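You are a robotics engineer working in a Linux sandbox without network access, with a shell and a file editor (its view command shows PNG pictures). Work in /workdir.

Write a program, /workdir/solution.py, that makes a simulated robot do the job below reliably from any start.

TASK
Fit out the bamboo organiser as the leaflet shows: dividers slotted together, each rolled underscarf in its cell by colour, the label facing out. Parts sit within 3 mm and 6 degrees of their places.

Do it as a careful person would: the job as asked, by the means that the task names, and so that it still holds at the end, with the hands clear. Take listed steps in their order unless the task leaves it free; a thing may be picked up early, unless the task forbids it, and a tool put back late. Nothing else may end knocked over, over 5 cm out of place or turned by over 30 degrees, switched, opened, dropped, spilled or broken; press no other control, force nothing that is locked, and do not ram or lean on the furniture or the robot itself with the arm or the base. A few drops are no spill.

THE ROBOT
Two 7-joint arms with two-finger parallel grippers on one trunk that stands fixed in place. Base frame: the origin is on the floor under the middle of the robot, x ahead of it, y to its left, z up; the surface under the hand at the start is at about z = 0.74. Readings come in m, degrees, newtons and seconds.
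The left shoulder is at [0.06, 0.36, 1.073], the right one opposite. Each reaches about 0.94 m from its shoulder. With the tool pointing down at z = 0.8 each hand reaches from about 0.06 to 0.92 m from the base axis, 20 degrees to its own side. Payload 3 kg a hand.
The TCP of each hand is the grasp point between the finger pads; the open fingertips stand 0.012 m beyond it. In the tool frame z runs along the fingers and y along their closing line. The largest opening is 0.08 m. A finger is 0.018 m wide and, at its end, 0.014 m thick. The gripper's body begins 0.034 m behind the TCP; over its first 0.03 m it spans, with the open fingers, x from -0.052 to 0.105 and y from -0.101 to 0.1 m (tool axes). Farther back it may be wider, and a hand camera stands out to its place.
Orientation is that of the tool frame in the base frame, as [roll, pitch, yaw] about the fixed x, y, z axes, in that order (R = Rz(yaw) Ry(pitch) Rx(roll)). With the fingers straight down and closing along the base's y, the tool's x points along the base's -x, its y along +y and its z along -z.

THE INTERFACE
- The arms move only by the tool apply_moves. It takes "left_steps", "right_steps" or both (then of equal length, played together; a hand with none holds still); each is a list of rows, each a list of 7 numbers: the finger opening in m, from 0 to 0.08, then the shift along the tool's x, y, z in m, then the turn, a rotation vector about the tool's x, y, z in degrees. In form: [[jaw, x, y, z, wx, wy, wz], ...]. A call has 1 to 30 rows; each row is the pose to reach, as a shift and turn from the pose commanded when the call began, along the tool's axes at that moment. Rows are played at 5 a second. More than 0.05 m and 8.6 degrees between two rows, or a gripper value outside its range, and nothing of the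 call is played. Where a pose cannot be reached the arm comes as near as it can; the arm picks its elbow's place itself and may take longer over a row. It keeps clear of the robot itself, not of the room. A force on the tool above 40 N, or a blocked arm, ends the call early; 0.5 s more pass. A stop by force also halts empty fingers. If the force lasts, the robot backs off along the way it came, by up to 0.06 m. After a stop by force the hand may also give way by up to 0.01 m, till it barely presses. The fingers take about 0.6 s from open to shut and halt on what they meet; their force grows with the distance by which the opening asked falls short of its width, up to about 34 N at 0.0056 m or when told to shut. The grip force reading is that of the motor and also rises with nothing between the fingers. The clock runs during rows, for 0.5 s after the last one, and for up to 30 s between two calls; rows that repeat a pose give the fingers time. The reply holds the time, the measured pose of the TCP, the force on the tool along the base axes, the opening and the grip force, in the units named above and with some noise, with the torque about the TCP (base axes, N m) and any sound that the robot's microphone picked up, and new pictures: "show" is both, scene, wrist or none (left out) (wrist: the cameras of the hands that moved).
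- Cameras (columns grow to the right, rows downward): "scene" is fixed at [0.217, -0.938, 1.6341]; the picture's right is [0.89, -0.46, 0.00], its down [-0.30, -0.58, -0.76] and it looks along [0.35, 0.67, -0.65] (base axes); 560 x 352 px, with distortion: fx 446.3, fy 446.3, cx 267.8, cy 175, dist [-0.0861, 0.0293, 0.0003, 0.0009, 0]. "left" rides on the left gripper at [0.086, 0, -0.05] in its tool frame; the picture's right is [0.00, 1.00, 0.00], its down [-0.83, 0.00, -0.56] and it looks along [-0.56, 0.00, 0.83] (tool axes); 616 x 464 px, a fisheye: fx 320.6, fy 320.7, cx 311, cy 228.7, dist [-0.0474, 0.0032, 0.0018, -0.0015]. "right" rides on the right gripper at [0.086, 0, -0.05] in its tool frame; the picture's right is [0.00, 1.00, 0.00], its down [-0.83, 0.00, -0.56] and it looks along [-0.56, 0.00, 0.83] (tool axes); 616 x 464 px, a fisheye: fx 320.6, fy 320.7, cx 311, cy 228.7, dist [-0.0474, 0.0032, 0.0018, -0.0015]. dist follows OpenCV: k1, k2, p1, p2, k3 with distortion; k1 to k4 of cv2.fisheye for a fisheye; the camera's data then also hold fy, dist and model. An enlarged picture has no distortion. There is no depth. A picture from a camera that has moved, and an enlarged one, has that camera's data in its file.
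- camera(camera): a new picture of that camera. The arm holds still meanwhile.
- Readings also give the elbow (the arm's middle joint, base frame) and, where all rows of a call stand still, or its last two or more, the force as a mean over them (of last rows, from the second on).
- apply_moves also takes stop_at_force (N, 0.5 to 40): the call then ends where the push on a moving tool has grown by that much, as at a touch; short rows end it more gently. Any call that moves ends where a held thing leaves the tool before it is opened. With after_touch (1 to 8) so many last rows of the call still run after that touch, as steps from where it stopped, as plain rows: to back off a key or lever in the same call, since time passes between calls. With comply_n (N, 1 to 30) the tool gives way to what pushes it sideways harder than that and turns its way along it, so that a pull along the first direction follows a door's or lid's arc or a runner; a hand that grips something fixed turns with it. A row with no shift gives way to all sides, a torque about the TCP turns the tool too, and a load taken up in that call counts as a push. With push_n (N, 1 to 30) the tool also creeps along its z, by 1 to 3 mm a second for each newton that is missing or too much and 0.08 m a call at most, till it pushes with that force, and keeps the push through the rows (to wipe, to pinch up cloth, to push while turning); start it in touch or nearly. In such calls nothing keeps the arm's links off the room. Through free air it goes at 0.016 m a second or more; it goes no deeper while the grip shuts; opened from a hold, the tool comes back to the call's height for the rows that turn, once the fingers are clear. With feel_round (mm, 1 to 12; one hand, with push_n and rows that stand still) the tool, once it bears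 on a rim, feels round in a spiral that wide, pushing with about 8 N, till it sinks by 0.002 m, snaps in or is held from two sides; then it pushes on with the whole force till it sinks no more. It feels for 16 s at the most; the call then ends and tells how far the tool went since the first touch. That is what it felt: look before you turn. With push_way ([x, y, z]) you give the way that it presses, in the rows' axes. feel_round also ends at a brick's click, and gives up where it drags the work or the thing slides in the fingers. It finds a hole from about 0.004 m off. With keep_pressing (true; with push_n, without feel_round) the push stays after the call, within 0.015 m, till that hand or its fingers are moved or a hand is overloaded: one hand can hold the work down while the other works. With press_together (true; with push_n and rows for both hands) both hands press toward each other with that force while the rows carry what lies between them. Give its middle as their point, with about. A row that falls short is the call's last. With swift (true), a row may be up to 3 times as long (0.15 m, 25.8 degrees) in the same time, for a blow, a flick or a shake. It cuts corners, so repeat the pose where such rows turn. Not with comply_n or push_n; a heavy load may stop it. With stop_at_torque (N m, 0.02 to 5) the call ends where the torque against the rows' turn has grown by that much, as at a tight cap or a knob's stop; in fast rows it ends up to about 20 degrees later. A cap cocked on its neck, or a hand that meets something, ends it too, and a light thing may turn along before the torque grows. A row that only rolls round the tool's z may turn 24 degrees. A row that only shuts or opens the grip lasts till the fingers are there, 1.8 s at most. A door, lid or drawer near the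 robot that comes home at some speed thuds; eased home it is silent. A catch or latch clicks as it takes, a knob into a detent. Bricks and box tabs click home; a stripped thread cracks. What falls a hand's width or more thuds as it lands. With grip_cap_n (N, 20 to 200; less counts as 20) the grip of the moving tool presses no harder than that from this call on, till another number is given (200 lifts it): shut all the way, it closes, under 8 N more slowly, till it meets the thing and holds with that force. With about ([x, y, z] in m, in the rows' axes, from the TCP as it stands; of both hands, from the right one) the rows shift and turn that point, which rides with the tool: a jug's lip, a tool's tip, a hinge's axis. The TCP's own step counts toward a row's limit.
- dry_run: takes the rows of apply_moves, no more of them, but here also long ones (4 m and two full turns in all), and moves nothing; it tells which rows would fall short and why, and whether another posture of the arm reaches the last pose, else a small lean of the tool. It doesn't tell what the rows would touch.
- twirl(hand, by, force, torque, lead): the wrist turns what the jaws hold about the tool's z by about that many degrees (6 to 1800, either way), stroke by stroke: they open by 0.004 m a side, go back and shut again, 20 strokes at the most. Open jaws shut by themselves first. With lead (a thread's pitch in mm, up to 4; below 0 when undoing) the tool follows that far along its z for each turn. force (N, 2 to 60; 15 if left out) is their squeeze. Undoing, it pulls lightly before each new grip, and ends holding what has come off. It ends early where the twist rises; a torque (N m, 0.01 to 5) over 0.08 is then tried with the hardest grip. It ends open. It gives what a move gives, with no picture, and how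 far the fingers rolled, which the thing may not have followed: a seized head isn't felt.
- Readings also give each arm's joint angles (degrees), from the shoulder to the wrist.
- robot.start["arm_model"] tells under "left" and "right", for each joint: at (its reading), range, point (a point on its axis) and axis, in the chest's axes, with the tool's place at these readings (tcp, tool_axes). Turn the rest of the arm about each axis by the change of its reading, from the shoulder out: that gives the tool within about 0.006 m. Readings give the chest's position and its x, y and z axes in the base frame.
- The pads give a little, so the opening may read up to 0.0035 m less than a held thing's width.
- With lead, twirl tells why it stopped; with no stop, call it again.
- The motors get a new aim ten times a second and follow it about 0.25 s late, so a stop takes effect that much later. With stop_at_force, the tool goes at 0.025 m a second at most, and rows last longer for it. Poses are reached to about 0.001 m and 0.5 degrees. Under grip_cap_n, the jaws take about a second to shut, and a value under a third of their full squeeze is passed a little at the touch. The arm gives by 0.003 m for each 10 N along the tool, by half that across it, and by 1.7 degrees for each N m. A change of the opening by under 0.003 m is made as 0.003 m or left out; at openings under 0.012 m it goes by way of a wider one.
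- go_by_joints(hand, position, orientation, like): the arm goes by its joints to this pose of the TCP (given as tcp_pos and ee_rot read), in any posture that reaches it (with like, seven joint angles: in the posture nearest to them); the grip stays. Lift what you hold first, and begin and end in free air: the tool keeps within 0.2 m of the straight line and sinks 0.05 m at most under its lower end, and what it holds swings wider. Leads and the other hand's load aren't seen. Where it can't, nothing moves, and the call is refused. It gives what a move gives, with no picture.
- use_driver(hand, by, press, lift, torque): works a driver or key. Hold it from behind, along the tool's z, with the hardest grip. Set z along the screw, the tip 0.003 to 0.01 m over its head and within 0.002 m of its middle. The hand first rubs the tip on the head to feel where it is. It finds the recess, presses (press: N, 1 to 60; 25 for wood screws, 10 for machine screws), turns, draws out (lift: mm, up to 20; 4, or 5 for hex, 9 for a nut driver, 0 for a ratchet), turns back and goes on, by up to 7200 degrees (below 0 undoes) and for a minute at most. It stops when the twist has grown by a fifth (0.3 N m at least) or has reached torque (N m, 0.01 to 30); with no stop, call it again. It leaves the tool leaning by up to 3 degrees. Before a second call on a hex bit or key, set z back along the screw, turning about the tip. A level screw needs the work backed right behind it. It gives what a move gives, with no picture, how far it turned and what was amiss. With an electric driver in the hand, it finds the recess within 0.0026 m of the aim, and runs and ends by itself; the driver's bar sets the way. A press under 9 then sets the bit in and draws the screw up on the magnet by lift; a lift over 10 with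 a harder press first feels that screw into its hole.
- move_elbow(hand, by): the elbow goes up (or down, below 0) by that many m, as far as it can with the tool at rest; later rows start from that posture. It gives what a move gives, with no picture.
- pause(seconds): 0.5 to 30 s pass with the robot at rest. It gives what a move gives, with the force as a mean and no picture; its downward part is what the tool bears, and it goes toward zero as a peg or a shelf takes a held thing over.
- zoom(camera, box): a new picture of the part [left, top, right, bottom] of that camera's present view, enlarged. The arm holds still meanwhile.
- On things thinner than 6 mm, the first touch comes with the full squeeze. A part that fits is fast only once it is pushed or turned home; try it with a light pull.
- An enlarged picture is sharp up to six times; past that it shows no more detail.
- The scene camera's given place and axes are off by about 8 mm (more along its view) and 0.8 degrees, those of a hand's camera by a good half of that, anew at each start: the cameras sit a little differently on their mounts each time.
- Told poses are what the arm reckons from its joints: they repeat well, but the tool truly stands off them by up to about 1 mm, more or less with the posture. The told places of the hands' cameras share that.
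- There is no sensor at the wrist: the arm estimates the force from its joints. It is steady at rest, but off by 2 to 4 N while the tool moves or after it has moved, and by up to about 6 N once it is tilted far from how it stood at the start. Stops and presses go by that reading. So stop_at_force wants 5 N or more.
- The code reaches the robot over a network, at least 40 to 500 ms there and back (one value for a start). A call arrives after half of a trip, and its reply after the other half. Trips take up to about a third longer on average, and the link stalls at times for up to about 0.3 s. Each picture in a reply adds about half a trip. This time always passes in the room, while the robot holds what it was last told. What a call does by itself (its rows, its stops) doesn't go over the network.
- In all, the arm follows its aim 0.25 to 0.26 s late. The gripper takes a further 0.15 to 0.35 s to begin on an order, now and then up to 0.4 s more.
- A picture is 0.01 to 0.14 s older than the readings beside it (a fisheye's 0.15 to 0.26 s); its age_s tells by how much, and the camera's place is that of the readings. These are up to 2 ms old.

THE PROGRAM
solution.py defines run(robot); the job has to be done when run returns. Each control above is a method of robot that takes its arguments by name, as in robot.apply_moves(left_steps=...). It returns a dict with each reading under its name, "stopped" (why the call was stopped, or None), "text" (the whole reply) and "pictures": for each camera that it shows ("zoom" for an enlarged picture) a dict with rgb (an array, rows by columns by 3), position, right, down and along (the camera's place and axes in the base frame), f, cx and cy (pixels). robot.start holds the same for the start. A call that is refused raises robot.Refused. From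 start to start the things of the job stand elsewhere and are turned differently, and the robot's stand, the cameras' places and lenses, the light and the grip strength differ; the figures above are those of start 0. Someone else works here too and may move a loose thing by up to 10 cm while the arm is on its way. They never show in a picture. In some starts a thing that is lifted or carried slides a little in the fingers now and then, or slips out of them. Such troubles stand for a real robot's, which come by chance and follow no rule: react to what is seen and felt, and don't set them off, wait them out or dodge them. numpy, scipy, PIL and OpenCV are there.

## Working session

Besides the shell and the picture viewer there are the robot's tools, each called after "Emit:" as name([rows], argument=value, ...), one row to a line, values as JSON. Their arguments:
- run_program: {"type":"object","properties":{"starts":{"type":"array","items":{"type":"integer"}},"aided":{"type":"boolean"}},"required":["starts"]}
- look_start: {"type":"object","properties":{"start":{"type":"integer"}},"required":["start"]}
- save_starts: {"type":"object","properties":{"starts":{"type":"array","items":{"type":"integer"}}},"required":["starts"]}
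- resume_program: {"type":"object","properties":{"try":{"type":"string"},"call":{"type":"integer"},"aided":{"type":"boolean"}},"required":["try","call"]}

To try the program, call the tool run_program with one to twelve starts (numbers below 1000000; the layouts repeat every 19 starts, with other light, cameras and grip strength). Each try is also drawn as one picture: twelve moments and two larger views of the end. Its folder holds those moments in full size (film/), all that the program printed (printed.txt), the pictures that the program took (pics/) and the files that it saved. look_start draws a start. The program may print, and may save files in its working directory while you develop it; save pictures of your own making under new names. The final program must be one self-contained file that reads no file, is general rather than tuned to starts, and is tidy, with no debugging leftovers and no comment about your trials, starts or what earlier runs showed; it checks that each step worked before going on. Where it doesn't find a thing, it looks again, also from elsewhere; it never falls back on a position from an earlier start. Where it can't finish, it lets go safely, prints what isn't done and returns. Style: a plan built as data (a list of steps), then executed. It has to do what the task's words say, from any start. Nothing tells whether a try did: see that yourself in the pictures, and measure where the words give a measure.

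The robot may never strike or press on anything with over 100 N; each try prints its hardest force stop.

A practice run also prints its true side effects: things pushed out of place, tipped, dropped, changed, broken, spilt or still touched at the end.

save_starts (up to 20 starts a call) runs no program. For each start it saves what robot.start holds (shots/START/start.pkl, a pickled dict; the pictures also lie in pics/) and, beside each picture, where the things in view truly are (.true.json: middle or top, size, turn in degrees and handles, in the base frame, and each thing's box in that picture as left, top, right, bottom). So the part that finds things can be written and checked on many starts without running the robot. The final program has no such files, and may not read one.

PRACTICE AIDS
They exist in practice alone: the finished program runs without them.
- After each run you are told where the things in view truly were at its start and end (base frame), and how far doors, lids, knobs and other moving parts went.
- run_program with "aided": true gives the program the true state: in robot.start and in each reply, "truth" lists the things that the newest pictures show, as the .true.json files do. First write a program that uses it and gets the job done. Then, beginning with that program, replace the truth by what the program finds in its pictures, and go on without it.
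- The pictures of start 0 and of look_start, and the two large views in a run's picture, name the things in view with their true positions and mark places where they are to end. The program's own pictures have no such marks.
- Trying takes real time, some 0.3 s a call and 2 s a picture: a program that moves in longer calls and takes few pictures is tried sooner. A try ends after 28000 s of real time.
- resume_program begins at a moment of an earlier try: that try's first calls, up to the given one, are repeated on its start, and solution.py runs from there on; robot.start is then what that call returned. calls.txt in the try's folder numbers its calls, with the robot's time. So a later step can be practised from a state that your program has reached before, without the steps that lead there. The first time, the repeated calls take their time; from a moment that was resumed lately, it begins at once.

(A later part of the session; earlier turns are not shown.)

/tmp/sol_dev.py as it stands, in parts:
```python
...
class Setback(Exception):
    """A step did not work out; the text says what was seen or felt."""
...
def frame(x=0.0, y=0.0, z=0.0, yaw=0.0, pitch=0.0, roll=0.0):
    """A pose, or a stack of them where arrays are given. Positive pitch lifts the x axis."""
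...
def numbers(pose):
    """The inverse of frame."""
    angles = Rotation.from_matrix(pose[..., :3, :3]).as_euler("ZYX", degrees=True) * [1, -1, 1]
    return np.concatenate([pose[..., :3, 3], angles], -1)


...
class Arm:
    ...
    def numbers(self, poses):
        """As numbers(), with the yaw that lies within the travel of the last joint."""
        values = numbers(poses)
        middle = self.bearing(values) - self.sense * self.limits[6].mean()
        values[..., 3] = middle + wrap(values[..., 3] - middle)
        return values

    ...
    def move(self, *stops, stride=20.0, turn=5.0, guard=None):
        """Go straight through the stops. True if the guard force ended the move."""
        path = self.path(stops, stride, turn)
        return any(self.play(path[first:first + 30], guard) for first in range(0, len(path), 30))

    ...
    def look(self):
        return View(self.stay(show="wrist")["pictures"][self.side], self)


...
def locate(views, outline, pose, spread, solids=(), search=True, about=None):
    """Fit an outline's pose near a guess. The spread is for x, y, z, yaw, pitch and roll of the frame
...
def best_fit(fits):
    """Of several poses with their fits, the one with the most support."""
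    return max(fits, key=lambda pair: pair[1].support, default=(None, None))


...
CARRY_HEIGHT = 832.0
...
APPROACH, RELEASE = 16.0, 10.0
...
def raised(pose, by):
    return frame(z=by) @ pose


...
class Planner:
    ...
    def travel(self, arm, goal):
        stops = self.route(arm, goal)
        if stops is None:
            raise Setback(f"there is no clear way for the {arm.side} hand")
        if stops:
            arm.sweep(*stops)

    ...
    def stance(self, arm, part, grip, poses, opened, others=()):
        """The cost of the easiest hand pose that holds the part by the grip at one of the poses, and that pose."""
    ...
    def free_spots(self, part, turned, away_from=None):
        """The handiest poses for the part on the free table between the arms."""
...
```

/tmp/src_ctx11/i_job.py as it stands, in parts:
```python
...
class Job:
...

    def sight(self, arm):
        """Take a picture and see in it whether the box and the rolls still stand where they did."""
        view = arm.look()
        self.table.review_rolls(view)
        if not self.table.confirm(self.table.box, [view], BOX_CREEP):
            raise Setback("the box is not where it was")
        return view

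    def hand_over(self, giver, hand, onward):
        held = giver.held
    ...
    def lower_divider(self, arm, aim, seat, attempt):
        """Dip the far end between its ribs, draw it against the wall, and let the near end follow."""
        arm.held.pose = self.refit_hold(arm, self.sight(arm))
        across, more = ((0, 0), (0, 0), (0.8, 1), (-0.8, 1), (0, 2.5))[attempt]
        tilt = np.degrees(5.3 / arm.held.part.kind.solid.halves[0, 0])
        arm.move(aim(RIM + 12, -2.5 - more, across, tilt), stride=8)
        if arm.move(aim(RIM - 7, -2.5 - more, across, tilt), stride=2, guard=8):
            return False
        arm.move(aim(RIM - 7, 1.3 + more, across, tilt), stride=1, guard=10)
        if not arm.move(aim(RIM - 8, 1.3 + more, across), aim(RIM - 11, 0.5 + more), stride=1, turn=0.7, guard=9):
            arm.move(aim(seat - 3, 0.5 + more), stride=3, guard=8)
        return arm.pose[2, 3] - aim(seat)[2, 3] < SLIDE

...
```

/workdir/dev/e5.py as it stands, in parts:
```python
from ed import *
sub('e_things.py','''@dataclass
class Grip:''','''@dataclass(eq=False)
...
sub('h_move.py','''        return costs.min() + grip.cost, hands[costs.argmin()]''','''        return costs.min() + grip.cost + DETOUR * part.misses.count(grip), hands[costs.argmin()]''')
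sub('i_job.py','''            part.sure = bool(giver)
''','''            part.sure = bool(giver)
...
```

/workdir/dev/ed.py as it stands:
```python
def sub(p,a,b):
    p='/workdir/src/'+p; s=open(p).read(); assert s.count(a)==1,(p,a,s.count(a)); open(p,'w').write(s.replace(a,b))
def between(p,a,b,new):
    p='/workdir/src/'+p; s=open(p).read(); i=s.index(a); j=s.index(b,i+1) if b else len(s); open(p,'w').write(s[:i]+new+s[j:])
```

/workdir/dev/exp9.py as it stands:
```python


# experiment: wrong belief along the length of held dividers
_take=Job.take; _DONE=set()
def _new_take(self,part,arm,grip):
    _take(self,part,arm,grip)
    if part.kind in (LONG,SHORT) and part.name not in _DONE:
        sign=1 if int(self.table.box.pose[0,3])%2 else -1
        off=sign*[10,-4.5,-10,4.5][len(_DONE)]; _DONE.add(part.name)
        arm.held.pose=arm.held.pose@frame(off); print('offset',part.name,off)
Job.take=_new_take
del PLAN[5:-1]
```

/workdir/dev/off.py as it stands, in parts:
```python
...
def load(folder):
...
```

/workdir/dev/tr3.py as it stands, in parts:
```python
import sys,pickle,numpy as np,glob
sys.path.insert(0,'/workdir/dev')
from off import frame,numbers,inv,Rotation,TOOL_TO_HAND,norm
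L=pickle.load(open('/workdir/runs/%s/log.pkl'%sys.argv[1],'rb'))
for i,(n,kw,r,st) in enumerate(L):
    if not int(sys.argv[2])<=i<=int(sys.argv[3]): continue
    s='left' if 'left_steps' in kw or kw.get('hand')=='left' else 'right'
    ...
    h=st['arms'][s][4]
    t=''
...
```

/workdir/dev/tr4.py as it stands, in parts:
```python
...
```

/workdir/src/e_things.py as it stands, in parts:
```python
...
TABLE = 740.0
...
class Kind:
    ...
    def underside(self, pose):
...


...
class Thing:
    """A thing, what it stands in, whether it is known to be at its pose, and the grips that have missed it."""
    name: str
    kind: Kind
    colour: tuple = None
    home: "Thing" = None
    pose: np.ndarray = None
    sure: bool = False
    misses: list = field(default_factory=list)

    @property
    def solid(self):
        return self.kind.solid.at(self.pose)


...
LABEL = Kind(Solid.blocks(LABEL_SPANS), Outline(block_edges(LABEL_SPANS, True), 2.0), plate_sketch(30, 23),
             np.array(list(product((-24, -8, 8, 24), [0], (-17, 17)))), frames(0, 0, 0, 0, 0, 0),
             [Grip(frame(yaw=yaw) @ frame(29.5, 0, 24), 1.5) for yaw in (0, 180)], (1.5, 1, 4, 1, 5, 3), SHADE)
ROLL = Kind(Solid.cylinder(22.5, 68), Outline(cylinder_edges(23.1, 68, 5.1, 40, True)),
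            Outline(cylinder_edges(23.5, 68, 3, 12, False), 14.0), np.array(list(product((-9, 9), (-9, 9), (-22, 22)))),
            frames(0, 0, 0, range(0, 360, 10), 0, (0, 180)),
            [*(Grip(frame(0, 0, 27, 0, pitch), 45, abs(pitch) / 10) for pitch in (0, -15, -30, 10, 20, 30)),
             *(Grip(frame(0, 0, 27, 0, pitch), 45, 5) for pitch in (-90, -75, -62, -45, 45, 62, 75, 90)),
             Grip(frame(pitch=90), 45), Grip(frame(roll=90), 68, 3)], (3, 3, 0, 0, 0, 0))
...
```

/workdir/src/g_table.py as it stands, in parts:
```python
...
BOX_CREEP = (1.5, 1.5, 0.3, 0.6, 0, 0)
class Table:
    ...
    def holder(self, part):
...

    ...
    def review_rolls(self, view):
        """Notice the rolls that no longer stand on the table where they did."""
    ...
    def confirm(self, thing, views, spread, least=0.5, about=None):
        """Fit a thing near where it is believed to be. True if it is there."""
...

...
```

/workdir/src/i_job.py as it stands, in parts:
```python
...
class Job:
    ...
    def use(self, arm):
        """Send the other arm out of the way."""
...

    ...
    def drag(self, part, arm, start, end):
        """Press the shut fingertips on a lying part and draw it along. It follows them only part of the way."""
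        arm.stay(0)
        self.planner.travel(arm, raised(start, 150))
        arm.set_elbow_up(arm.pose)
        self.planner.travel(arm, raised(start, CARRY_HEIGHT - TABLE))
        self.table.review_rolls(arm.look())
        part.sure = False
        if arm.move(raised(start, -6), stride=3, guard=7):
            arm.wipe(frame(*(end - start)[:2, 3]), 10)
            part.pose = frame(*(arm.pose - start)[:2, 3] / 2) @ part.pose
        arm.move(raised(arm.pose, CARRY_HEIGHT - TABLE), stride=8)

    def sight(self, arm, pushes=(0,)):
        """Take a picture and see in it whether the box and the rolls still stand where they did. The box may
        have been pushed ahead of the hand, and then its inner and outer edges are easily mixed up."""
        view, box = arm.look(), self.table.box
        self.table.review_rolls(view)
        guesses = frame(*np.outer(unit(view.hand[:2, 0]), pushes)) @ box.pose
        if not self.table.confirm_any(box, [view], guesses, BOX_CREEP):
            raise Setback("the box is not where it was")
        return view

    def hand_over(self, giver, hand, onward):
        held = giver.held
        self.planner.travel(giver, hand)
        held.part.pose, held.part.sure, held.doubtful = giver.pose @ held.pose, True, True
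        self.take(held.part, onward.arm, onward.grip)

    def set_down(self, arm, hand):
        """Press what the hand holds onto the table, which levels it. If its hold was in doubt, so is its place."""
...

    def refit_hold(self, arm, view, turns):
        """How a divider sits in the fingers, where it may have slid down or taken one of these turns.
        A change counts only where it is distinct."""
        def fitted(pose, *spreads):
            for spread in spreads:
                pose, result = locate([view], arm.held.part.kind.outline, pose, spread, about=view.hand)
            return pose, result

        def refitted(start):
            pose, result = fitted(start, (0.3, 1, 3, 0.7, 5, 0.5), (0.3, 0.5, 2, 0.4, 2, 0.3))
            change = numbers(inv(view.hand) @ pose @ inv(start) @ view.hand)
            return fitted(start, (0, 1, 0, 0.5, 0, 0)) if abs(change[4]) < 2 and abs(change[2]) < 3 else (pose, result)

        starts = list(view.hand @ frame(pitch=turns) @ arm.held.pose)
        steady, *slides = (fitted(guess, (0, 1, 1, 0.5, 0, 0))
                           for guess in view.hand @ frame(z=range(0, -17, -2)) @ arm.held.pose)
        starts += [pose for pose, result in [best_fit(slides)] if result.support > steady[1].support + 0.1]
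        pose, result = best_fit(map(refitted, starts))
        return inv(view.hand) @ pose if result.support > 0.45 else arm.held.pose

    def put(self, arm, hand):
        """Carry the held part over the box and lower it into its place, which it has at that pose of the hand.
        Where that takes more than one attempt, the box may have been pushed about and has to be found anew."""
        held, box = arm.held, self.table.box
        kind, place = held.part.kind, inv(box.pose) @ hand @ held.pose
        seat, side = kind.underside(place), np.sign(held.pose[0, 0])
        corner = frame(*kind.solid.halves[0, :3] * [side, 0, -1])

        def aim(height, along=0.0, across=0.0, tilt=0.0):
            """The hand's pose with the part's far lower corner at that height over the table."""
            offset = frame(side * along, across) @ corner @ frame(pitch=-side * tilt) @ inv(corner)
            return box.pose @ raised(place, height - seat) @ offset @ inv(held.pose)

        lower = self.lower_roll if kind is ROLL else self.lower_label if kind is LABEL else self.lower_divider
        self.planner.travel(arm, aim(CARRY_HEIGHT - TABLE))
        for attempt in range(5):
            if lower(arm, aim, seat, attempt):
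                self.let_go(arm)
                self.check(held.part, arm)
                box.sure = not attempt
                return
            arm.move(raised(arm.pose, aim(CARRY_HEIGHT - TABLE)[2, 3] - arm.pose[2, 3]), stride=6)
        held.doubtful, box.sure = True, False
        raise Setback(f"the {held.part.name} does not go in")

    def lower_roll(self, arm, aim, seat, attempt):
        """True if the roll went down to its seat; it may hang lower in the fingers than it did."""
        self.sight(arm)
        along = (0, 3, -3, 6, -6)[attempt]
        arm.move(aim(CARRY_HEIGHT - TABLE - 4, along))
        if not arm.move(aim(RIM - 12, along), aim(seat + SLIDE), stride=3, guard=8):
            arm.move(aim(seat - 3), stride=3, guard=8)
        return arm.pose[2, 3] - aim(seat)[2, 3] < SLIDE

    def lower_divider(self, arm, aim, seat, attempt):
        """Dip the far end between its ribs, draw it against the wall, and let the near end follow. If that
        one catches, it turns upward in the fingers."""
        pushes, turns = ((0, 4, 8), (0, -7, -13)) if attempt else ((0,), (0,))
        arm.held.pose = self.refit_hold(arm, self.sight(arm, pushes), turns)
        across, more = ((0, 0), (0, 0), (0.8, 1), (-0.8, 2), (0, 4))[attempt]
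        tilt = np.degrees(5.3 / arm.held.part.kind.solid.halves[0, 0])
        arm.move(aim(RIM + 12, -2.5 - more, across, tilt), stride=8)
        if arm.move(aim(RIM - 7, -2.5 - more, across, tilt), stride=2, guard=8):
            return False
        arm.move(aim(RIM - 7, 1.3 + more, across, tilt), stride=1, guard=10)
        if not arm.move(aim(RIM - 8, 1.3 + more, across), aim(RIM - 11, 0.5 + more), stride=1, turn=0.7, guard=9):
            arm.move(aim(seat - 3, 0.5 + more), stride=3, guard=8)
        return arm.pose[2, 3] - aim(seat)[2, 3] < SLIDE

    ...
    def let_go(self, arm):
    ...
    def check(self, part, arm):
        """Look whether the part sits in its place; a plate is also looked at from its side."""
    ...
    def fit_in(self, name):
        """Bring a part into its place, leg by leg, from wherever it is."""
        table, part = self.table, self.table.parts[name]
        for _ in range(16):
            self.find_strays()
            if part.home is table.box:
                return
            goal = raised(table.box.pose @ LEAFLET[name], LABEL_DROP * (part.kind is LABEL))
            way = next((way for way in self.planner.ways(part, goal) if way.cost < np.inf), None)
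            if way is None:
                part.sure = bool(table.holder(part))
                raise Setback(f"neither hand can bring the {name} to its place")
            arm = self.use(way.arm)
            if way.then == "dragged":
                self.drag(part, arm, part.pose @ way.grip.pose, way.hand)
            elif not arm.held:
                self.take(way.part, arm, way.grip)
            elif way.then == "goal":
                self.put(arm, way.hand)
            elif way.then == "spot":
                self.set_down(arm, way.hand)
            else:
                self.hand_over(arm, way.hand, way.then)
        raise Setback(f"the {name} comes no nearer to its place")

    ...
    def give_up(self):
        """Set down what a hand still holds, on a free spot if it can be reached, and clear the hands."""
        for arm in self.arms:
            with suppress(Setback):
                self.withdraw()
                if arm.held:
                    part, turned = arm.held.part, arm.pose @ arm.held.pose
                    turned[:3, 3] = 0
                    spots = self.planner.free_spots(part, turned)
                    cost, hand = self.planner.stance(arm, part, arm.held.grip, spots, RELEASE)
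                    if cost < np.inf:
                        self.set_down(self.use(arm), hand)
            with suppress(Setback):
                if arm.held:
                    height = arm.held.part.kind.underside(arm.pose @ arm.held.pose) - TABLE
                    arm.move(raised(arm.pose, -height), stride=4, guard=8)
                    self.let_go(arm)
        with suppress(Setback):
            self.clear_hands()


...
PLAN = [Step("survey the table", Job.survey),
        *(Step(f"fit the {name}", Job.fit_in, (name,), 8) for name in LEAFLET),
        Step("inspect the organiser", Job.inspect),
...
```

```bash
cd /workdir/dev; python tr3.py 053_start150 58 93 | sed 's/  */ /g' | awk '$4>1 || /TRUE/' | cut -c1-200; python tr3.py 053_start156 117 150 | sed 's/  */ /g' | awk '/STOP/ || /TRUE/' | cut -c1-200; python tr4.py 053_start156 117 150 | cut -c1-70
```

```text
58 l apply 12 STOP [694. 95. 804. 2. 37. -0.] [2.6, -4.1, 1.3] 0.0034 held [ -0.4 -0.9 -11.8 0.7 -36.9 0.4] => [700.6 94.6 794.9 2. 0.4 -0.1]
59 l apply 10 [693. 94. 862. 2. 37. -0.] [-0.4, -2.2, -0.4] 0.0034 held [ -0.4 -0.9 -11.8 0.7 -36.9 0.4] => [699.5 93. 852.1 2.1 0.5 -0.2]
60 l apply 1 [693. 94. 862. 2. 37. -0.] [-0.4, -2.0, -0.3] 0.0034 held [ -0.4 -0.9 -11.8 0.7 -36.9 0.4] => [699.5 93.2 851.9 2.1 0.5 -0.2] TRUE in hand [-11.5 0.1 -10.7] tilt 14
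61 l apply 4 [690. 93. 837. 1. 34. 0.] [0.9, -2.4, -1.0] 0.0034 held [ -0.4 -0.9 -11.8 0.7 -36.9 0.4] => [695.7 92.1 827.1 1.7 -3.3 0.2]
62 l apply 10 [689. 93. 819. 1. 34. 0.] [0.3, -3.0, -1.0] 0.0034 held [ -0.4 -0.9 -11.8 0.7 -36.9 0.4] => [695.1 92.6 808.8 1.8 -3.3 0.2]
63 l apply 8 [696. 93. 818. 1. 34. -0.] [-0.2, -3.4, -0.8] 0.0034 held [ -0.4 -0.9 -11.8 0.7 -36.9 0.4] => [702.4 92.5 807.7 1.7 -3.1 -0.2]
64 l apply 11 [694. 94. 810. 1. 37. -0.] [1.2, -3.1, -0.4] 0.0034 held [ -0.4 -0.9 -11.8 0.7 -36.9 0.4] => [701. 92.7 799.9 1.6 0.1 -0.1]
65 l apply 12 STOP [695. 93. 804. 1. 37. -0.] [0.5, -3.1, 1.5] 0.0034 held [ -0.4 -0.9 -11.8 0.7 -36.9 0.4] => [701.5 92.5 794.8 1.6 0.5 -0.3]
66 l apply 10 [695. 94. 861. 1. 37. 0.] [0.4, -2.5, 0.1] 0.0034 held [ -0.4 -0.9 -11.8 0.7 -36.9 0.4] => [701.5 93. 851.5 1.7 -0. -0.1]
67 l apply 1 [695. 94. 861. 1. 37. 0.] [0.5, -2.3, 0.2] 0.0034 held [ -0.4 -0.9 -11.8 0.7 -36.9 0.4] => [701.5 92.9 851.8 1.7 -0. -0.1] TRUE in hand [-11.4 0.4 -10.7] tilt 14
68 l apply 3 [688. 93. 840. -1. 34. 1.] [2.3, -4.0, 1.2] 0.0034 held [ -0.3 -1.6 -13.8 2. -36.9 0.4] => [695.7 91.2 827.8 1.5 -3.3 -0.2]
69 l apply 10 [688. 95. 819. -1. 34. 1.] [0.8, -2.5, -0.8] 0.0034 held [ -0.3 -1.6 -13.8 2. -36.9 0.4] => [695.3 93.5 807.2 1.6 -3.1 0.3]
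70 l apply 12 [699. 94. 821. -0. 34. 1.] [0.1, -1.3, 1.3] 0.0034 held [ -0.3 -1.6 -13.8 2. -36.9 0.4] => [706.7 92.5 808.9 1.6 -3.3 -0.2]
71 l apply 12 [697. 94. 810. -1. 37. 1.] [1.4, -3.0, 1.7] 0.0034 held [ -0.3 -1.6 -13.8 2. -36.9 0.4] => [705. 92.1 798.7 1.7 -0.3 0.2]
72 l apply 12 STOP [696. 94. 804. -1. 37. 1.] [1.1, -2.0, 1.5] 0.0034 held [ -0.3 -1.6 -13.8 2. -36.9 0.4] => [704.4 92.6 793.2 1.7 0.4 0.1]
73 l apply 10 [697. 94. 863. -1. 37. 1.] [1.1, -3.2, 0.8] 0.0034 held [ -0.3 -1.6 -13.8 2. -36.9 0.4] => [705.2 92.4 851.6 1.6 0.2 0.1]
74 l apply 5 [697. 94. 900. -1. 37. 1.] [0.1, -2.8, 0.4] 0.0034 held [ -0.3 -1.6 -13.8 2. -36.9 0.4] => [705.1 92.4 888.7 1.6 0.2 0.1]
76 l apply 19 [ 440. 359. 1181. -0. -0. 0.] [-1.3, -2.2, -1.3] 0.0034 held [ -0.3 -1.6 -13.8 2. -36.9 0.4] => [ 439.8 357.5 1167.3 1.9 -37. 0.4]
77 r apply 14 [693. 59. 933. 34. 2. 0.] [0.0, -0.9, 0.8] 0.0799 
79 r apply 11 [710. 45. 931. 114. 6. 0.] [0.3, 0.6, 0.2] 0.0799 
81 r apply 21 [686. 81. 932. -47. 6. 0.] [0.7, -1.0, 0.0] 0.0799 
83 r apply 12 [668. 42. 928. 34. 12. -0.] [0.8, -0.1, -0.3] 0.0799 
85 r apply 13 [ 440. -360. 1180. -0. -0. 0.] [1.7, 0.5, 0.8] 0.0799 
86 l apply 17 [401. 42. 918. -0. -0. 0.] [-0.5, -2.1, -0.2] 0.0034 held [ -0.3 -1.6 -13.8 2. -36.9 0.4] => [400.6 40.3 903.7 1.9 -36.9 0.4]
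87 l apply 1 [401. 42. 918. -0. -0. 0.] [-0.3, -2.3, -0.4] 0.0034 held [ -0.3 -1.6 -13.8 2. -36.9 0.4] => [400.5 40.3 903.7 2. -36.9 0.5] TRUE in hand [-10.8 0.1 -10.5] tilt 51
88 l apply 14 [401. 42. 852. -0. -0. 0.] [0.0, -1.1, 0.9] 0.0034 held [ -0.3 -1.6 -13.8 2. -36.9 0.4] => [400.5 40.2 837.7 2. -36.9 0.5]
89 l apply 16 STOP [400. 42. 834. -0. -0. 0.] [-1.3, -1.4, 4.4] 0.0034 held [ -0.3 -1.6 -13.8 2. -36.9 0.4] => [400. 40. 820.1 2. -36.9 0.5]
91 l apply 6 [401. 42. 884. -0. -0. 0.] [-1.1, -1.2, -0.3] 0.0136 
92 l apply 3 [400. 42. 900. -0. -0. 0.] [0.8, -1.3, -1.0] 0.0136 
93 l apply 11 [ 440. 359. 1180. -0. -0. -0.] [-0.2, -2.1, -0.7] 0.0136 
119 l apply 1 [684. 114. 866. -76. -0. 0.] [0.4, 0.4, -0.4] 0.0034 held [ -4.1 -0. -15.3 0.1 0. 0.1] => [682.6 117.6 851.1 -76.1 -0.3 0.3] TRUE in hand [ 0.7 0.2 -15.4] tilt 0
121 l apply 10 STOP [684. 116. 828. -76. -3. -0.] [0.3, 2.2, -0.3] 0.0034 held [ -4.1 -0.2 -15.3 0.2 0. 0.1] => [683.1 120.7 812.4 -76.3 -2.6 -0.2]
123 l apply 1 [684. 114. 868. -76. -3. -0.] [0.4, -0.4, -2.0] 0.0034 held [ -4.1 -0.2 -15.3 0.2 0. 0.1] => [682.7 119.2 852.5 -76.3 -3.3 -0.2] TRUE in hand [ 0.3 0.1 -15.5] tilt 3
128 l apply 12 STOP [684. 113. 804. -76. -1. 0.] [1.3, -0.4, 1.1] 0.0034 held [ -4.1 -0.3 -14.3 0.1 0.2 0. ] => [682.9 117.2 789.9 -76.1 -0.4 0. ]
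130 l apply 1 [683. 113. 866. -77. -1. -0.] [-1.0, 0.7, -2.0] 0.0034 held [ -4.1 -0.3 -14.3 0.1 0.2 0. ] => [681.9 117.4 851.3 -76.5 -0.9 0. ] TRUE in hand [ 4.8 0.8 -14.4] tilt 13
135 l apply 12 STOP [684. 113. 804. -76. -12. -0.] [-0.3, -0.5, 0.8] 0.0034 held [ -1. -0.3 -17.1 0.1 12.2 0.1] => [682.7 117.1 787.4 -76.1 -0.3 -0.1]
137 l apply 1 [684. 112. 868. -76. -13. -0.] [0.2, 0.9, -2.3] 0.0034 held [ -1. -0.3 -17.1 0.1 12.2 0.1] => [682.2 116.4 851.4 -76.1 -0.9 -0.2] TRUE in hand [ 7. 0.4 -12.5] tilt 13
142 l apply 12 STOP [684. 111. 811. -76. -20. 0.] [-0.9, 0.3, -0.9] 0.0034 held [ 1.5 -0.2 -17.9 0.1 20.4 0.1] => [682.8 115.7 793.3 -75.9 0.3 0.4]
144 l apply 1 [685. 110. 869. -76. -20. -0.] [-0.4, 0.1, -2.3] 0.0034 held [ 1.5 -0.2 -17.9 0.1 20.4 0.1] => [683.5 115. 852. -75.9 0. 0. ] TRUE in hand [ 8. 0.4 -11.2] tilt 10
149 l apply 12 STOP [685. 109. 812. -76. -27. 0.] [-0.5, 1.0, 1.1] 0.0034 held [ 3.6 -0.3 -17.5 0.1 27.3 0.1] => [683.8 113.5 794.6 -76. 0.6 0.1]
119 [710.9 124.7 -76. ] believed in true [-0.4 -1.5  0.1 -0.3] [('long
123 [710.9 124.7 -76. ] believed in true [-0.2 -1.4  0.3 -0.2] [('long
130 [710.9 124.7 -76. ] believed in true [-0.  -1.4  0.2 -0.3] [('long
137 [710.9 124.7 -76. ] believed in true [ 0.  -1.4  0.2 -0.1] [('long
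144 [710.9 124.7 -76. ] believed in true [ 0.3 -1.8  0.1 -0.1] [('long
```

```bash
cd /workdir/dev; cat > t87.py <<'E'
import pickle,glob,numpy as np
from collections import Counter
C=Counter()
for f in sorted(glob.glob('/workdir/runs/0[234][0-9]_*')):
    n=int(f.split('/')[-1][:3])
    if n<28 or n>48: continue
    try: L=pickle.load(open(f+'/log.pkl','rb'))
    except Exception: continue
    seq={}
    for i,(nm,kw,r,st) in enumerate(L):
        if not st or 'refused' in r or not isinstance(st,dict): continue
        s='left' if 'left_steps' in kw else 'right'; h=st['arms'][s][4]
        if h and 'divider' in h[0] and r.get('stopped') and 'force' in r['stopped'] and st['things']['box'][0] is not None and np.linalg.norm(np.array(r[s+'_tcp_pos'][:2])*1000-st['things']['box'][0][:2,3])<90:
            seq.setdefault(h[0],[]).append((i,round(r[s+'_tcp_pos'][2]*1000)))
    for k,v in seq.items():
        hi=[x for x in v if x[1]>797]; C[len(hi)>0]+=1
        if hi: print(f[-12:],k,v)
print(C)
E
python t87.py
```

```text
031_start100 first long divider [(83, 851), (87, 850), (93, 821), (99, 822), (105, 821), (124, 824), (130, 824), (135, 826), (136, 824), (142, 824), (148, 824), (167, 824), (172, 825), (173, 824), (178, 824), (179, 824), (185, 824), (191, 825), (210, 824), (216, 824), (222, 824), (228, 824), (234, 824), (253, 823), (259, 822), (264, 824), (265, 822), (271, 822), (277, 822)]
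041_start119 second long divider [(43, 818), (49, 819), (56, 790)]
044_start123 first short divider [(111, 819), (117, 823), (123, 823), (130, 811), (137, 783)]
Counter({False: 77, True: 3})
```

```bash
cd /workdir/dev; python - <<'E'
from ed import *
between('i_job.py','    def sight(','    def hand_over','''    def sight(self, arm):
        """Take a picture and see in it whether the box and the rolls still stand where they did."""
        view = arm.look()
        self.table.review_rolls(view)
        if not self.table.confirm(self.table.box, [view], BOX_CREEP):
            raise Setback("the box is not where it was")
        return view

''')
between('i_job.py','    def refit_hold(','    def put(','''    def put_aside(self, arm):
        """Set what the hand holds down on a free spot, just as it hangs, if one can be reached."""
        held, turned = arm.held, arm.pose @ arm.held.pose
        turned[:3, 3] = 0
        cost, hand = self.planner.stance(arm, held.part, held.grip, self.planner.free_spots(held.part, turned), RELEASE)
        if cost < np.inf:
            held.doubtful = True
            self.set_down(self.use(arm), hand)

    def refit_hold(self, arm, view):
        """How a divider sits in the fingers; a slide or turn in them counts only where it is distinct."""
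        def fitted(pose, *spreads):
            for spread in spreads:
                pose, result = locate([view], arm.held.part.kind.outline, pose, spread, about=view.hand)
            return pose, result

        def refitted(start):
            pose, result = fitted(start, (0.3, 1, 3, 0.7, 5, 0.5), (0.3, 0.5, 2, 0.4, 2, 0.3))
            change = numbers(inv(view.hand) @ pose @ inv(start) @ view.hand)
            return fitted(start, (0, 1, 0, 0.5, 0, 0)) if abs(change[4]) < 2 and abs(change[2]) < 3 else (pose, result)

        guesses = view.hand @ frame(z=range(0, -17, -2)) @ arm.held.pose
        steady, *slides = (fitted(guess, (0, 1, 1, 0.5, 0, 0)) for guess in guesses)
        slid = best_fit(slides)
        starts = [guesses[0], slid[0]] if slid[1].support > steady[1].support + 0.1 else guesses[:1]
        pose, result = best_fit(map(refitted, starts))
        return inv(view.hand) @ pose if result.support > 0.45 else arm.held.pose

''')
between('i_job.py','    def put(','    def lower_roll','''    def put(self, arm, hand):
        """Carry the held part over the box and lower it into its place, which it has at that pose of the hand.
        A part that jams may push the box about, and a divider that jams turns in the fingers."""
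        held, part, box = arm.held, arm.held.part, self.table.box
        kind, place = part.kind, inv(box.pose) @ hand @ held.pose
        seat, side = kind.underside(place), np.sign(held.pose[0, 0])
        corner = frame(*kind.solid.halves[0, :3] * [side, 0, -1])

        def aim(height, along=0.0, across=0.0, tilt=0.0):
            """The hand's pose with the part's far lower corner at that height over the table."""
            offset = frame(side * along, across) @ corner @ frame(pitch=-side * tilt) @ inv(corner)
            return box.pose @ raised(place, height - seat) @ offset @ inv(held.pose)

        lower, attempts = {ROLL: (self.lower_roll, 5), LABEL: (self.lower_label, 5)}.get(kind, (self.lower_divider, 1))
        self.planner.travel(arm, aim(CARRY_HEIGHT - TABLE))
        for _ in range(attempts):
            if lower(arm, aim, seat, part.jams % 5):
                self.let_go(arm)
                self.check(part, arm)
                box.sure = not part.jams
                return
            part.jams += 1
            arm.move(raised(arm.pose, aim(CARRY_HEIGHT - TABLE)[2, 3] - arm.pose[2, 3]), stride=6)
        held.doubtful, box.sure = True, False
        raise Setback(f"the {part.name} does not go in")

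''')
sub('i_job.py','''        """Dip the far end between its ribs, draw it against the wall, and let the near end follow. If that
        one catches, it turns upward in the fingers."""
        pushes, turns = ((0, 4, 8), (0, -7, -13)) if attempt else ((0,), (0,))
        arm.held.pose = self.refit_hold(arm, self.sight(arm, pushes), turns)
        across, more = ((0, 0), (0, 0), (0.8, 1), (-0.8, 2), (0, 4))[attempt]
''','''        """Dip the far end between its ribs, draw it against the wall, and let the near end follow."""
        arm.held.pose = self.refit_hold(arm, self.sight(arm))
        across, more = ((0, 0), (0, 1), (0.8, 1), (-0.8, 1), (0, 3))[attempt]
''')
sub('i_job.py','''                part.sure = bool(table.holder(part))
                raise''','''                part.sure = False
                if table.holder(part):
                    self.put_aside(table.holder(part))
                raise''')
between('i_job.py','''                if arm.held:
                    part, turned''','''            with suppress(Setback):
                if arm.held:
                    height''','''                if arm.held:
                    self.put_aside(arm)
''')
sub('i_job.py','Job.fit_in, (name,), 8)','Job.fit_in, (name,), 10)')
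sub('e_things.py','''    """A thing, what it stands in, whether it is known to be at its pose, and the grips that have missed it."""''','''    """A thing, what it stands in, whether it is known to be at its pose, the grips that have missed it,
    and how often it has jammed on the way into its place."""''')
sub('e_things.py','''    misses: list = field(default_factory=list)
''','''    misses: list = field(default_factory=list)
    jams: int = 0
''')
E
cd ..; ./build.sh dev dev/exp9.py; awk 'length>120' src/*.py; grep -n "def give_up" -A18 src/i_job.py
```

```text
1804 solution.py
        note("cand", *[(round(float(s), 3), numbers(p).round().tolist()) for s, p in sorted(found, key=lambda f: -f[0])[:1]], scores[order[0]].round(2))
322:    def give_up(self):
323-        """Set down what a hand still holds, on a free spot if it can be reached, and clear the hands."""
324-        for arm in self.arms:
325-            with suppress(Setback):
326-                self.withdraw()
327-                if arm.held:
328-                    self.put_aside(arm)
329-            with suppress(Setback):
330-                if arm.held:
331-                    height = arm.held.part.kind.underside(arm.pose @ arm.held.pose) - TABLE
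332-                    arm.move(raised(arm.pose, -height), stride=4, guard=8)
333-                    self.let_go(arm)
334-        with suppress(Setback):
335-            self.clear_hands()
336-
337-
338-@dataclass
339-class Step:
340-    name: str
```

Emit:
run_program(starts=[156,147,150,143,145,152], aided=true)

```text
start 156: the program ran to its end; ended at 831 s after 349 calls; force stops 0; side effects: none; picture: runs/054_start156/film.png
truly, at the start (base frame, m): bamboo organiser middle [0.707, 0.126, 0.765], turned -76.0 degrees; long divider middle [0.661, 0.429, 0.765], turned -22.0 degrees; short divider middle [0.632, 0.359, 0.765], turned -22.0 degrees; long divider middle [0.647, 0.394, 0.765], turned -22.0 degrees; short divider middle [0.618, 0.324, 0.765], turned -22.0 degrees; label card middle [0.603, 0.289, 0.768], turned -22.0 degrees; rolled underscarf middle [0.631, -0.13, 0.774], turned -92.0 degrees; rolled underscarf middle [0.825, -0.272, 0.774], turned 155.0 degrees; rolled underscarf middle [0.466, -0.021, 0.774], turned 97.0 degrees; rolled underscarf middle [0.787, -0.064, 0.774], turned -155.0 degrees; rolled underscarf middle [0.638, -0.295, 0.774], turned -114.0 degrees; rolled underscarf middle [0.63, -0.045, 0.774], turned -132.0 degrees; rolled underscarf middle [0.5, -0.141, 0.774], turned 128.0 degrees; rolled underscarf middle [0.722, -0.252, 0.774], turned 85.0 degrees; rolled underscarf middle [0.78, -0.137, 0.774], turned 91.0 degrees; divider rack middle [0.632, 0.359, 0.748], turned -112.0 degrees
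truly, at the end (base frame, m): bamboo organiser middle [0.711, 0.117, 0.765], turned -78.0 degrees; long divider middle [0.687, 0.111, 0.768], turned -77.0 degrees; short divider middle [0.706, 0.149, 0.768], turned 13.0 degrees; long divider middle [0.74, 0.123, 0.768], turned -77.0 degrees; short divider middle [0.72, 0.086, 0.768], turned 12.0 degrees; label card middle [0.603, 0.289, 0.768], turned -22.0 degrees; rolled underscarf middle [0.631, -0.13, 0.774], turned -92.0 degrees; rolled underscarf middle [0.825, -0.272, 0.774], turned 155.0 degrees; rolled underscarf middle [0.466, -0.021, 0.774], turned 97.0 degrees; rolled underscarf middle [0.787, -0.064, 0.774], turned -155.0 degrees; rolled underscarf middle [0.638, -0.295, 0.774], turned -114.0 degrees; rolled underscarf middle [0.63, -0.045, 0.774], turned -132.0 degrees; rolled underscarf middle [0.5, -0.141, 0.774], turned 128.0 degrees; rolled underscarf middle [0.722, -0.252, 0.774], turned 85.0 degrees; rolled underscarf middle [0.78, -0.137, 0.774], turned 91.0 degrees
#36 offset second long divider 10
#44 fit the second long divider: the second long divider does not go in
#80 fit the second long divider: the second long divider does not go in
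#116 fit the second long divider: the second long divider does not go in
#170 offset first long divider -4.5
#178 fit the first long divider: the first long divider does not go in
#231 offset second short divider 10
#239 fit the second short divider: the second short divider does not go in
#292 offset first short divider 4.5
#299 fit the first short divider: the first short divider does not go in
#349 All parts are seen to sit in their places.
#349 cpu 93 real 468

start 147: the program ran to its end; ended at 581 s after 240 calls; force stops 0; side effects: none; picture: runs/054_start147/film.png
truly, at the start (base frame, m): bamboo organiser middle [0.658, 0.109, 0.765], turned -99.0 degrees; long divider middle [0.585, 0.433, 0.765], turned 15.0 degrees; short divider middle [0.604, 0.359, 0.765], turned 15.0 degrees; long divider middle [0.595, 0.396, 0.765], turned 15.0 degrees; short divider middle [0.614, 0.322, 0.765], turned 15.0 degrees; label card middle [0.623, 0.286, 0.768], turned 15.0 degrees; rolled underscarf middle [0.538, -0.157, 0.774], turned 105.0 degrees; rolled underscarf middle [0.687, -0.259, 0.774], turned 135.0 degrees; rolled underscarf middle [0.485, -0.065, 0.774], turned 56.0 degrees; rolled underscarf middle [0.733, -0.061, 0.774], turned -133.0 degrees; rolled underscarf middle [0.613, -0.233, 0.774], turned -82.0 degrees; rolled underscarf middle [0.617, -0.097, 0.774], turned -44.0 degrees; rolled underscarf middle [0.476, -0.264, 0.774], turned 27.0 degrees; rolled underscarf middle [0.608, -0.299, 0.774], turned -178.0 degrees; rolled underscarf middle [0.761, -0.135, 0.774], turned 84.0 degrees; short arm middle [0.524, -0.365, 0.754], turned 0.0 degrees
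truly, at the end (base frame, m): bamboo organiser middle [0.654, 0.104, 0.765], turned -98.0 degrees; long divider middle [0.63, 0.108, 0.768], turned -98.0 degrees; short divider middle [0.661, 0.135, 0.768], turned -8.0 degrees; long divider middle [0.684, 0.099, 0.768], turned -98.0 degrees; short divider middle [0.652, 0.072, 0.768], turned -9.0 degrees; label card middle [0.623, 0.286, 0.768], turned 15.0 degrees; rolled underscarf middle [0.538, -0.157, 0.774], turned 105.0 degrees; rolled underscarf middle [0.687, -0.259, 0.774], turned 135.0 degrees; rolled underscarf middle [0.485, -0.065, 0.774], turned 56.0 degrees; rolled underscarf middle [0.733, -0.061, 0.774], turned -133.0 degrees; rolled underscarf middle [0.613, -0.233, 0.774], turned -82.0 degrees; rolled underscarf middle [0.617, -0.097, 0.774], turned -44.0 degrees; rolled underscarf middle [0.476, -0.264, 0.774], turned 27.0 degrees; rolled underscarf middle [0.608, -0.299, 0.774], turned -178.0 degrees; rolled underscarf middle [0.761, -0.135, 0.774], turned 84.0 degrees; short arm middle [0.524, -0.365, 0.754], turned 0.0 degrees
#36 offset second long divider 10
#44 fit the second long divider: the second long divider does not go in
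#100 offset first long divider -4.5
#117 offset second short divider 10
#125 fit the second short divider: the second short divider does not go in
#180 offset first short divider 4.5
#188 fit the first short divider: the first short divider does not go in
#240 All parts are seen to sit in their places.
#240 cpu 55 real 335

start 150: the program ran to its end; ended at 691 s after 256 calls; force stops 0; side effects: none; picture: runs/054_start150/film.png
truly, at the start (base frame, m): bamboo organiser middle [0.7, 0.063, 0.765], turned 2.0 degrees; long divider middle [0.66, 0.351, 0.765], turned 26.0 degrees; short divider middle [0.693, 0.283, 0.765], turned 26.0 degrees; long divider middle [0.676, 0.317, 0.765], turned 26.0 degrees; short divider middle [0.71, 0.249, 0.765], turned 26.0 degrees; label card middle [0.726, 0.215, 0.768], turned 26.0 degrees; rolled underscarf middle [0.723, -0.239, 0.774], turned 82.0 degrees; rolled underscarf middle [0.829, -0.311, 0.774], turned -95.0 degrees; rolled underscarf middle [0.513, -0.061, 0.774], turned 31.0 degrees; rolled underscarf middle [0.807, -0.091, 0.774], turned -79.0 degrees; rolled underscarf middle [0.588, -0.315, 0.774], turned -65.0 degrees; rolled underscarf middle [0.702, -0.085, 0.774], turned -53.0 degrees; rolled underscarf middle [0.642, -0.214, 0.774], turned -117.0 degrees; rolled underscarf middle [0.682, -0.336, 0.774], turned -78.0 degrees; rolled underscarf middle [0.867, -0.23, 0.774], turned 124.0 degrees; medium arm middle [0.634, -0.635, 0.754], turned 0.0 degrees
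truly, at the end (base frame, m): bamboo organiser middle [0.706, 0.064, 0.765], turned 1.0 degrees; long divider middle [0.707, 0.039, 0.768], turned 1.0 degrees; short divider middle [0.674, 0.066, 0.768], turned 91.0 degrees; long divider middle [0.705, 0.094, 0.768], turned 1.0 degrees; short divider middle [0.738, 0.068, 0.768], turned -89.0 degrees; label card middle [0.726, 0.215, 0.768], turned 26.0 degrees; rolled underscarf middle [0.723, -0.239, 0.774], turned 82.0 degrees; rolled underscarf middle [0.829, -0.311, 0.774], turned -95.0 degrees; rolled underscarf middle [0.513, -0.061, 0.774], turned 31.0 degrees; rolled underscarf middle [0.807, -0.091, 0.774], turned -79.0 degrees; rolled underscarf middle [0.588, -0.315, 0.774], turned -65.0 degrees; rolled underscarf middle [0.702, -0.085, 0.774], turned -53.0 degrees; rolled underscarf middle [0.642, -0.214, 0.774], turned -117.0 degrees; rolled underscarf middle [0.682, -0.336, 0.774], turned -78.0 degrees; rolled underscarf middle [0.867, -0.23, 0.774], turned 124.0 degrees
#37 offset second long divider 10
#45 fit the second long divider: the second long divider does not go in
#108 offset first long divider -4.5
#126 offset second short divider 10
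#133 fit the second short divider: the second short divider does not go in
#195 offset first short divider 4.5
#203 fit the first short divider: the first short divider does not go in
#256 All parts are seen to sit in their places.
#256 cpu 56 real 343

start 143: the program ran to its end; ended at 779 s after 300 calls; force stops 0; side effects: none; picture: runs/054_start143/film.png
truly, at the start (base frame, m): bamboo organiser middle [0.736, 0.074, 0.765], turned -19.0 degrees; long divider middle [0.725, 0.406, 0.765], turned 26.0 degrees; short divider middle [0.758, 0.337, 0.765], turned 26.0 degrees; long divider middle [0.742, 0.372, 0.765], turned 26.0 degrees; short divider middle [0.775, 0.303, 0.765], turned 26.0 degrees; label card middle [0.792, 0.269, 0.768], turned 26.0 degrees; rolled underscarf middle [0.698, -0.212, 0.774], turned 60.0 degrees; rolled underscarf middle [0.885, -0.321, 0.774], turned -91.0 degrees; rolled underscarf middle [0.563, -0.079, 0.774], turned -180.0 degrees; rolled underscarf middle [0.834, -0.124, 0.774], turned -3.0 degrees; rolled underscarf middle [0.497, -0.226, 0.774], turned 135.0 degrees; rolled underscarf middle [0.673, -0.137, 0.774], turned 169.0 degrees; rolled underscarf middle [0.604, -0.182, 0.774], turned 102.0 degrees; rolled underscarf middle [0.762, -0.299, 0.774], turned 91.0 degrees; rolled underscarf middle [0.778, -0.21, 0.774], turned 14.0 degrees; short arm middle [0.624, -0.415, 0.754], turned 0.0 degrees
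truly, at the end (base frame, m): bamboo organiser middle [0.738, 0.071, 0.765], turned -20.0 degrees; long divider middle [0.73, 0.047, 0.768], turned -20.0 degrees; short divider middle [0.71, 0.084, 0.768], turned -110.0 degrees; long divider middle [0.749, 0.099, 0.768], turned -20.0 degrees; short divider middle [0.77, 0.063, 0.768], turned -110.0 degrees; label card middle [0.792, 0.269, 0.768], turned 26.0 degrees; rolled underscarf middle [0.698, -0.212, 0.774], turned 60.0 degrees; rolled underscarf middle [0.885, -0.321, 0.774], turned -91.0 degrees; rolled underscarf middle [0.563, -0.079, 0.774], turned -180.0 degrees; rolled underscarf middle [0.834, -0.124, 0.774], turned -3.0 degrees; rolled underscarf middle [0.497, -0.226, 0.774], turned 135.0 degrees; rolled underscarf middle [0.673, -0.137, 0.774], turned 169.0 degrees; rolled underscarf middle [0.604, -0.182, 0.774], turned 102.0 degrees; rolled underscarf middle [0.762, -0.299, 0.774], turned 91.0 degrees; rolled underscarf middle [0.778, -0.21, 0.774], turned 14.0 degrees
#36 offset second long divider -10
#44 fit the second long divider: the second long divider does not go in
#102 offset first long divider 4.5
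#109 fit the first long divider: the first long divider does not go in
#169 offset second short divider 10
#177 fit the second short divider: the second short divider does not go in
#237 offset first short divider 4.5
#245 fit the first short divider: the first short divider does not go in
#300 All parts are seen to sit in their places.
#300 cpu 69 real 395

start 145: the program ran to its end; ended at 839 s after 294 calls; force stops 0; side effects: none; picture: runs/054_start145/film.png
truly, at the start (base frame, m): bamboo organiser middle [0.659, 0.074, 0.765], turned 170.0 degrees; long divider middle [0.609, 0.387, 0.765], turned 14.0 degrees; short divider middle [0.628, 0.313, 0.765], turned 14.0 degrees; long divider middle [0.618, 0.35, 0.765], turned 14.0 degrees; short divider middle [0.637, 0.276, 0.765], turned 14.0 degrees; label card middle [0.646, 0.239, 0.768], turned 14.0 degrees; rolled underscarf middle [0.587, -0.239, 0.774], turned 83.0 degrees; rolled underscarf middle [0.878, -0.209, 0.774], turned 0.0 degrees; rolled underscarf middle [0.567, -0.111, 0.774], turned 80.0 degrees; rolled underscarf middle [0.78, -0.098, 0.774], turned -161.0 degrees; rolled underscarf middle [0.47, -0.331, 0.774], turned 27.0 degrees; rolled underscarf middle [0.658, -0.149, 0.774], turned -35.0 degrees; rolled underscarf middle [0.384, -0.141, 0.774], turned 177.0 degrees; rolled underscarf middle [0.681, -0.334, 0.774], turned 29.0 degrees; rolled underscarf middle [0.663, -0.251, 0.774], turned 96.0 degrees; divider rack middle [0.628, 0.313, 0.748], turned -76.0 degrees
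truly, at the end (base frame, m): bamboo organiser middle [0.663, 0.077, 0.765], turned 170.0 degrees; long divider middle [0.667, 0.101, 0.768], turned -10.0 degrees; short divider middle [0.693, 0.069, 0.768], turned 80.0 degrees; long divider middle [0.657, 0.047, 0.768], turned -10.0 degrees; short divider middle [0.631, 0.08, 0.768], turned 80.0 degrees; label card middle [0.646, 0.239, 0.768], turned 14.0 degrees; rolled underscarf middle [0.587, -0.239, 0.774], turned 83.0 degrees; rolled underscarf middle [0.878, -0.209, 0.774], turned 0.0 degrees; rolled underscarf middle [0.567, -0.111, 0.774], turned 80.0 degrees; rolled underscarf middle [0.78, -0.098, 0.774], turned -161.0 degrees; rolled underscarf middle [0.47, -0.331, 0.774], turned 27.0 degrees; rolled underscarf middle [0.658, -0.149, 0.774], turned -35.0 degrees; rolled underscarf middle [0.384, -0.141, 0.774], turned 177.0 degrees; rolled underscarf middle [0.681, -0.334, 0.774], turned 29.0 degrees; rolled underscarf middle [0.663, -0.251, 0.774], turned 96.0 degrees
#36 offset second long divider 10
#44 fit the second long divider: the second long divider does not go in
#103 offset first long divider 4.5
#111 fit the first long divider: the first long divider does not go in
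#171 offset second short divider -10
#176 fit the second short divider: the second short divider does not go in
#234 offset first short divider 4.5
#241 fit the first short divider: the first short divider does not go in
#294 All parts are seen to sit in their places.
#294 cpu 68 real 413

start 152: the program ran to its end; ended at 790 s after 300 calls; force stops 0; side effects: none; picture: runs/054_start152/film.png
truly, at the start (base frame, m): bamboo organiser middle [0.65, 0.07, 0.765], turned 163.0 degrees; long divider middle [0.574, 0.407, 0.765], turned -3.0 degrees; short divider middle [0.57, 0.331, 0.765], turned -3.0 degrees; long divider middle [0.572, 0.369, 0.765], turned -3.0 degrees; short divider middle [0.568, 0.294, 0.765], turned -3.0 degrees; label card middle [0.566, 0.256, 0.768], turned -3.0 degrees; rolled underscarf middle [0.617, -0.222, 0.774], turned 69.0 degrees; rolled underscarf middle [0.884, -0.285, 0.774], turned -144.0 degrees; rolled underscarf middle [0.457, -0.083, 0.774], turned -155.0 degrees; rolled underscarf middle [0.754, -0.134, 0.774], turned -22.0 degrees; rolled underscarf middle [0.39, -0.292, 0.774], turned 158.0 degrees; rolled underscarf middle [0.663, -0.109, 0.774], turned -28.0 degrees; rolled underscarf middle [0.427, -0.163, 0.774], turned -180.0 degrees; rolled underscarf middle [0.577, -0.298, 0.774], turned 164.0 degrees; rolled underscarf middle [0.574, -0.147, 0.774], turned 79.0 degrees; short arm middle [0.524, -0.415, 0.754], turned 0.0 degrees
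truly, at the end (base frame, m): bamboo organiser middle [0.655, 0.071, 0.765], turned 163.0 degrees; long divider middle [0.662, 0.095, 0.768], turned -17.0 degrees; short divider middle [0.684, 0.059, 0.768], turned 73.0 degrees; long divider middle [0.646, 0.042, 0.768], turned -17.0 degrees; short divider middle [0.624, 0.078, 0.768], turned 73.0 degrees; label card middle [0.566, 0.256, 0.768], turned -3.0 degrees; rolled underscarf middle [0.617, -0.222, 0.774], turned 69.0 degrees; rolled underscarf middle [0.884, -0.285, 0.774], turned -144.0 degrees; rolled underscarf middle [0.457, -0.083, 0.774], turned -155.0 degrees; rolled underscarf middle [0.754, -0.134, 0.774], turned -22.0 degrees; rolled underscarf middle [0.39, -0.292, 0.774], turned 158.0 degrees; rolled underscarf middle [0.663, -0.109, 0.774], turned -28.0 degrees; rolled underscarf middle [0.427, -0.163, 0.774], turned -180.0 degrees; rolled underscarf middle [0.577, -0.298, 0.774], turned 164.0 degrees; rolled underscarf middle [0.574, -0.147, 0.774], turned 79.0 degrees; short arm middle [0.524, -0.415, 0.754], turned 0.0 degrees
#38 offset second long divider -10
#46 fit the second long divider: the second long divider does not go in
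#104 offset first long divider -4.5
#112 fit the first long divider: the first long divider does not go in
#170 offset second short divider -10
#179 fit the second short divider: the second short divider does not go in
#239 offset first short divider 4.5
#247 fit the first short divider: the first short divider does not go in
#300 All parts are seen to sit in their places.
#300 cpu 69 real 422
```

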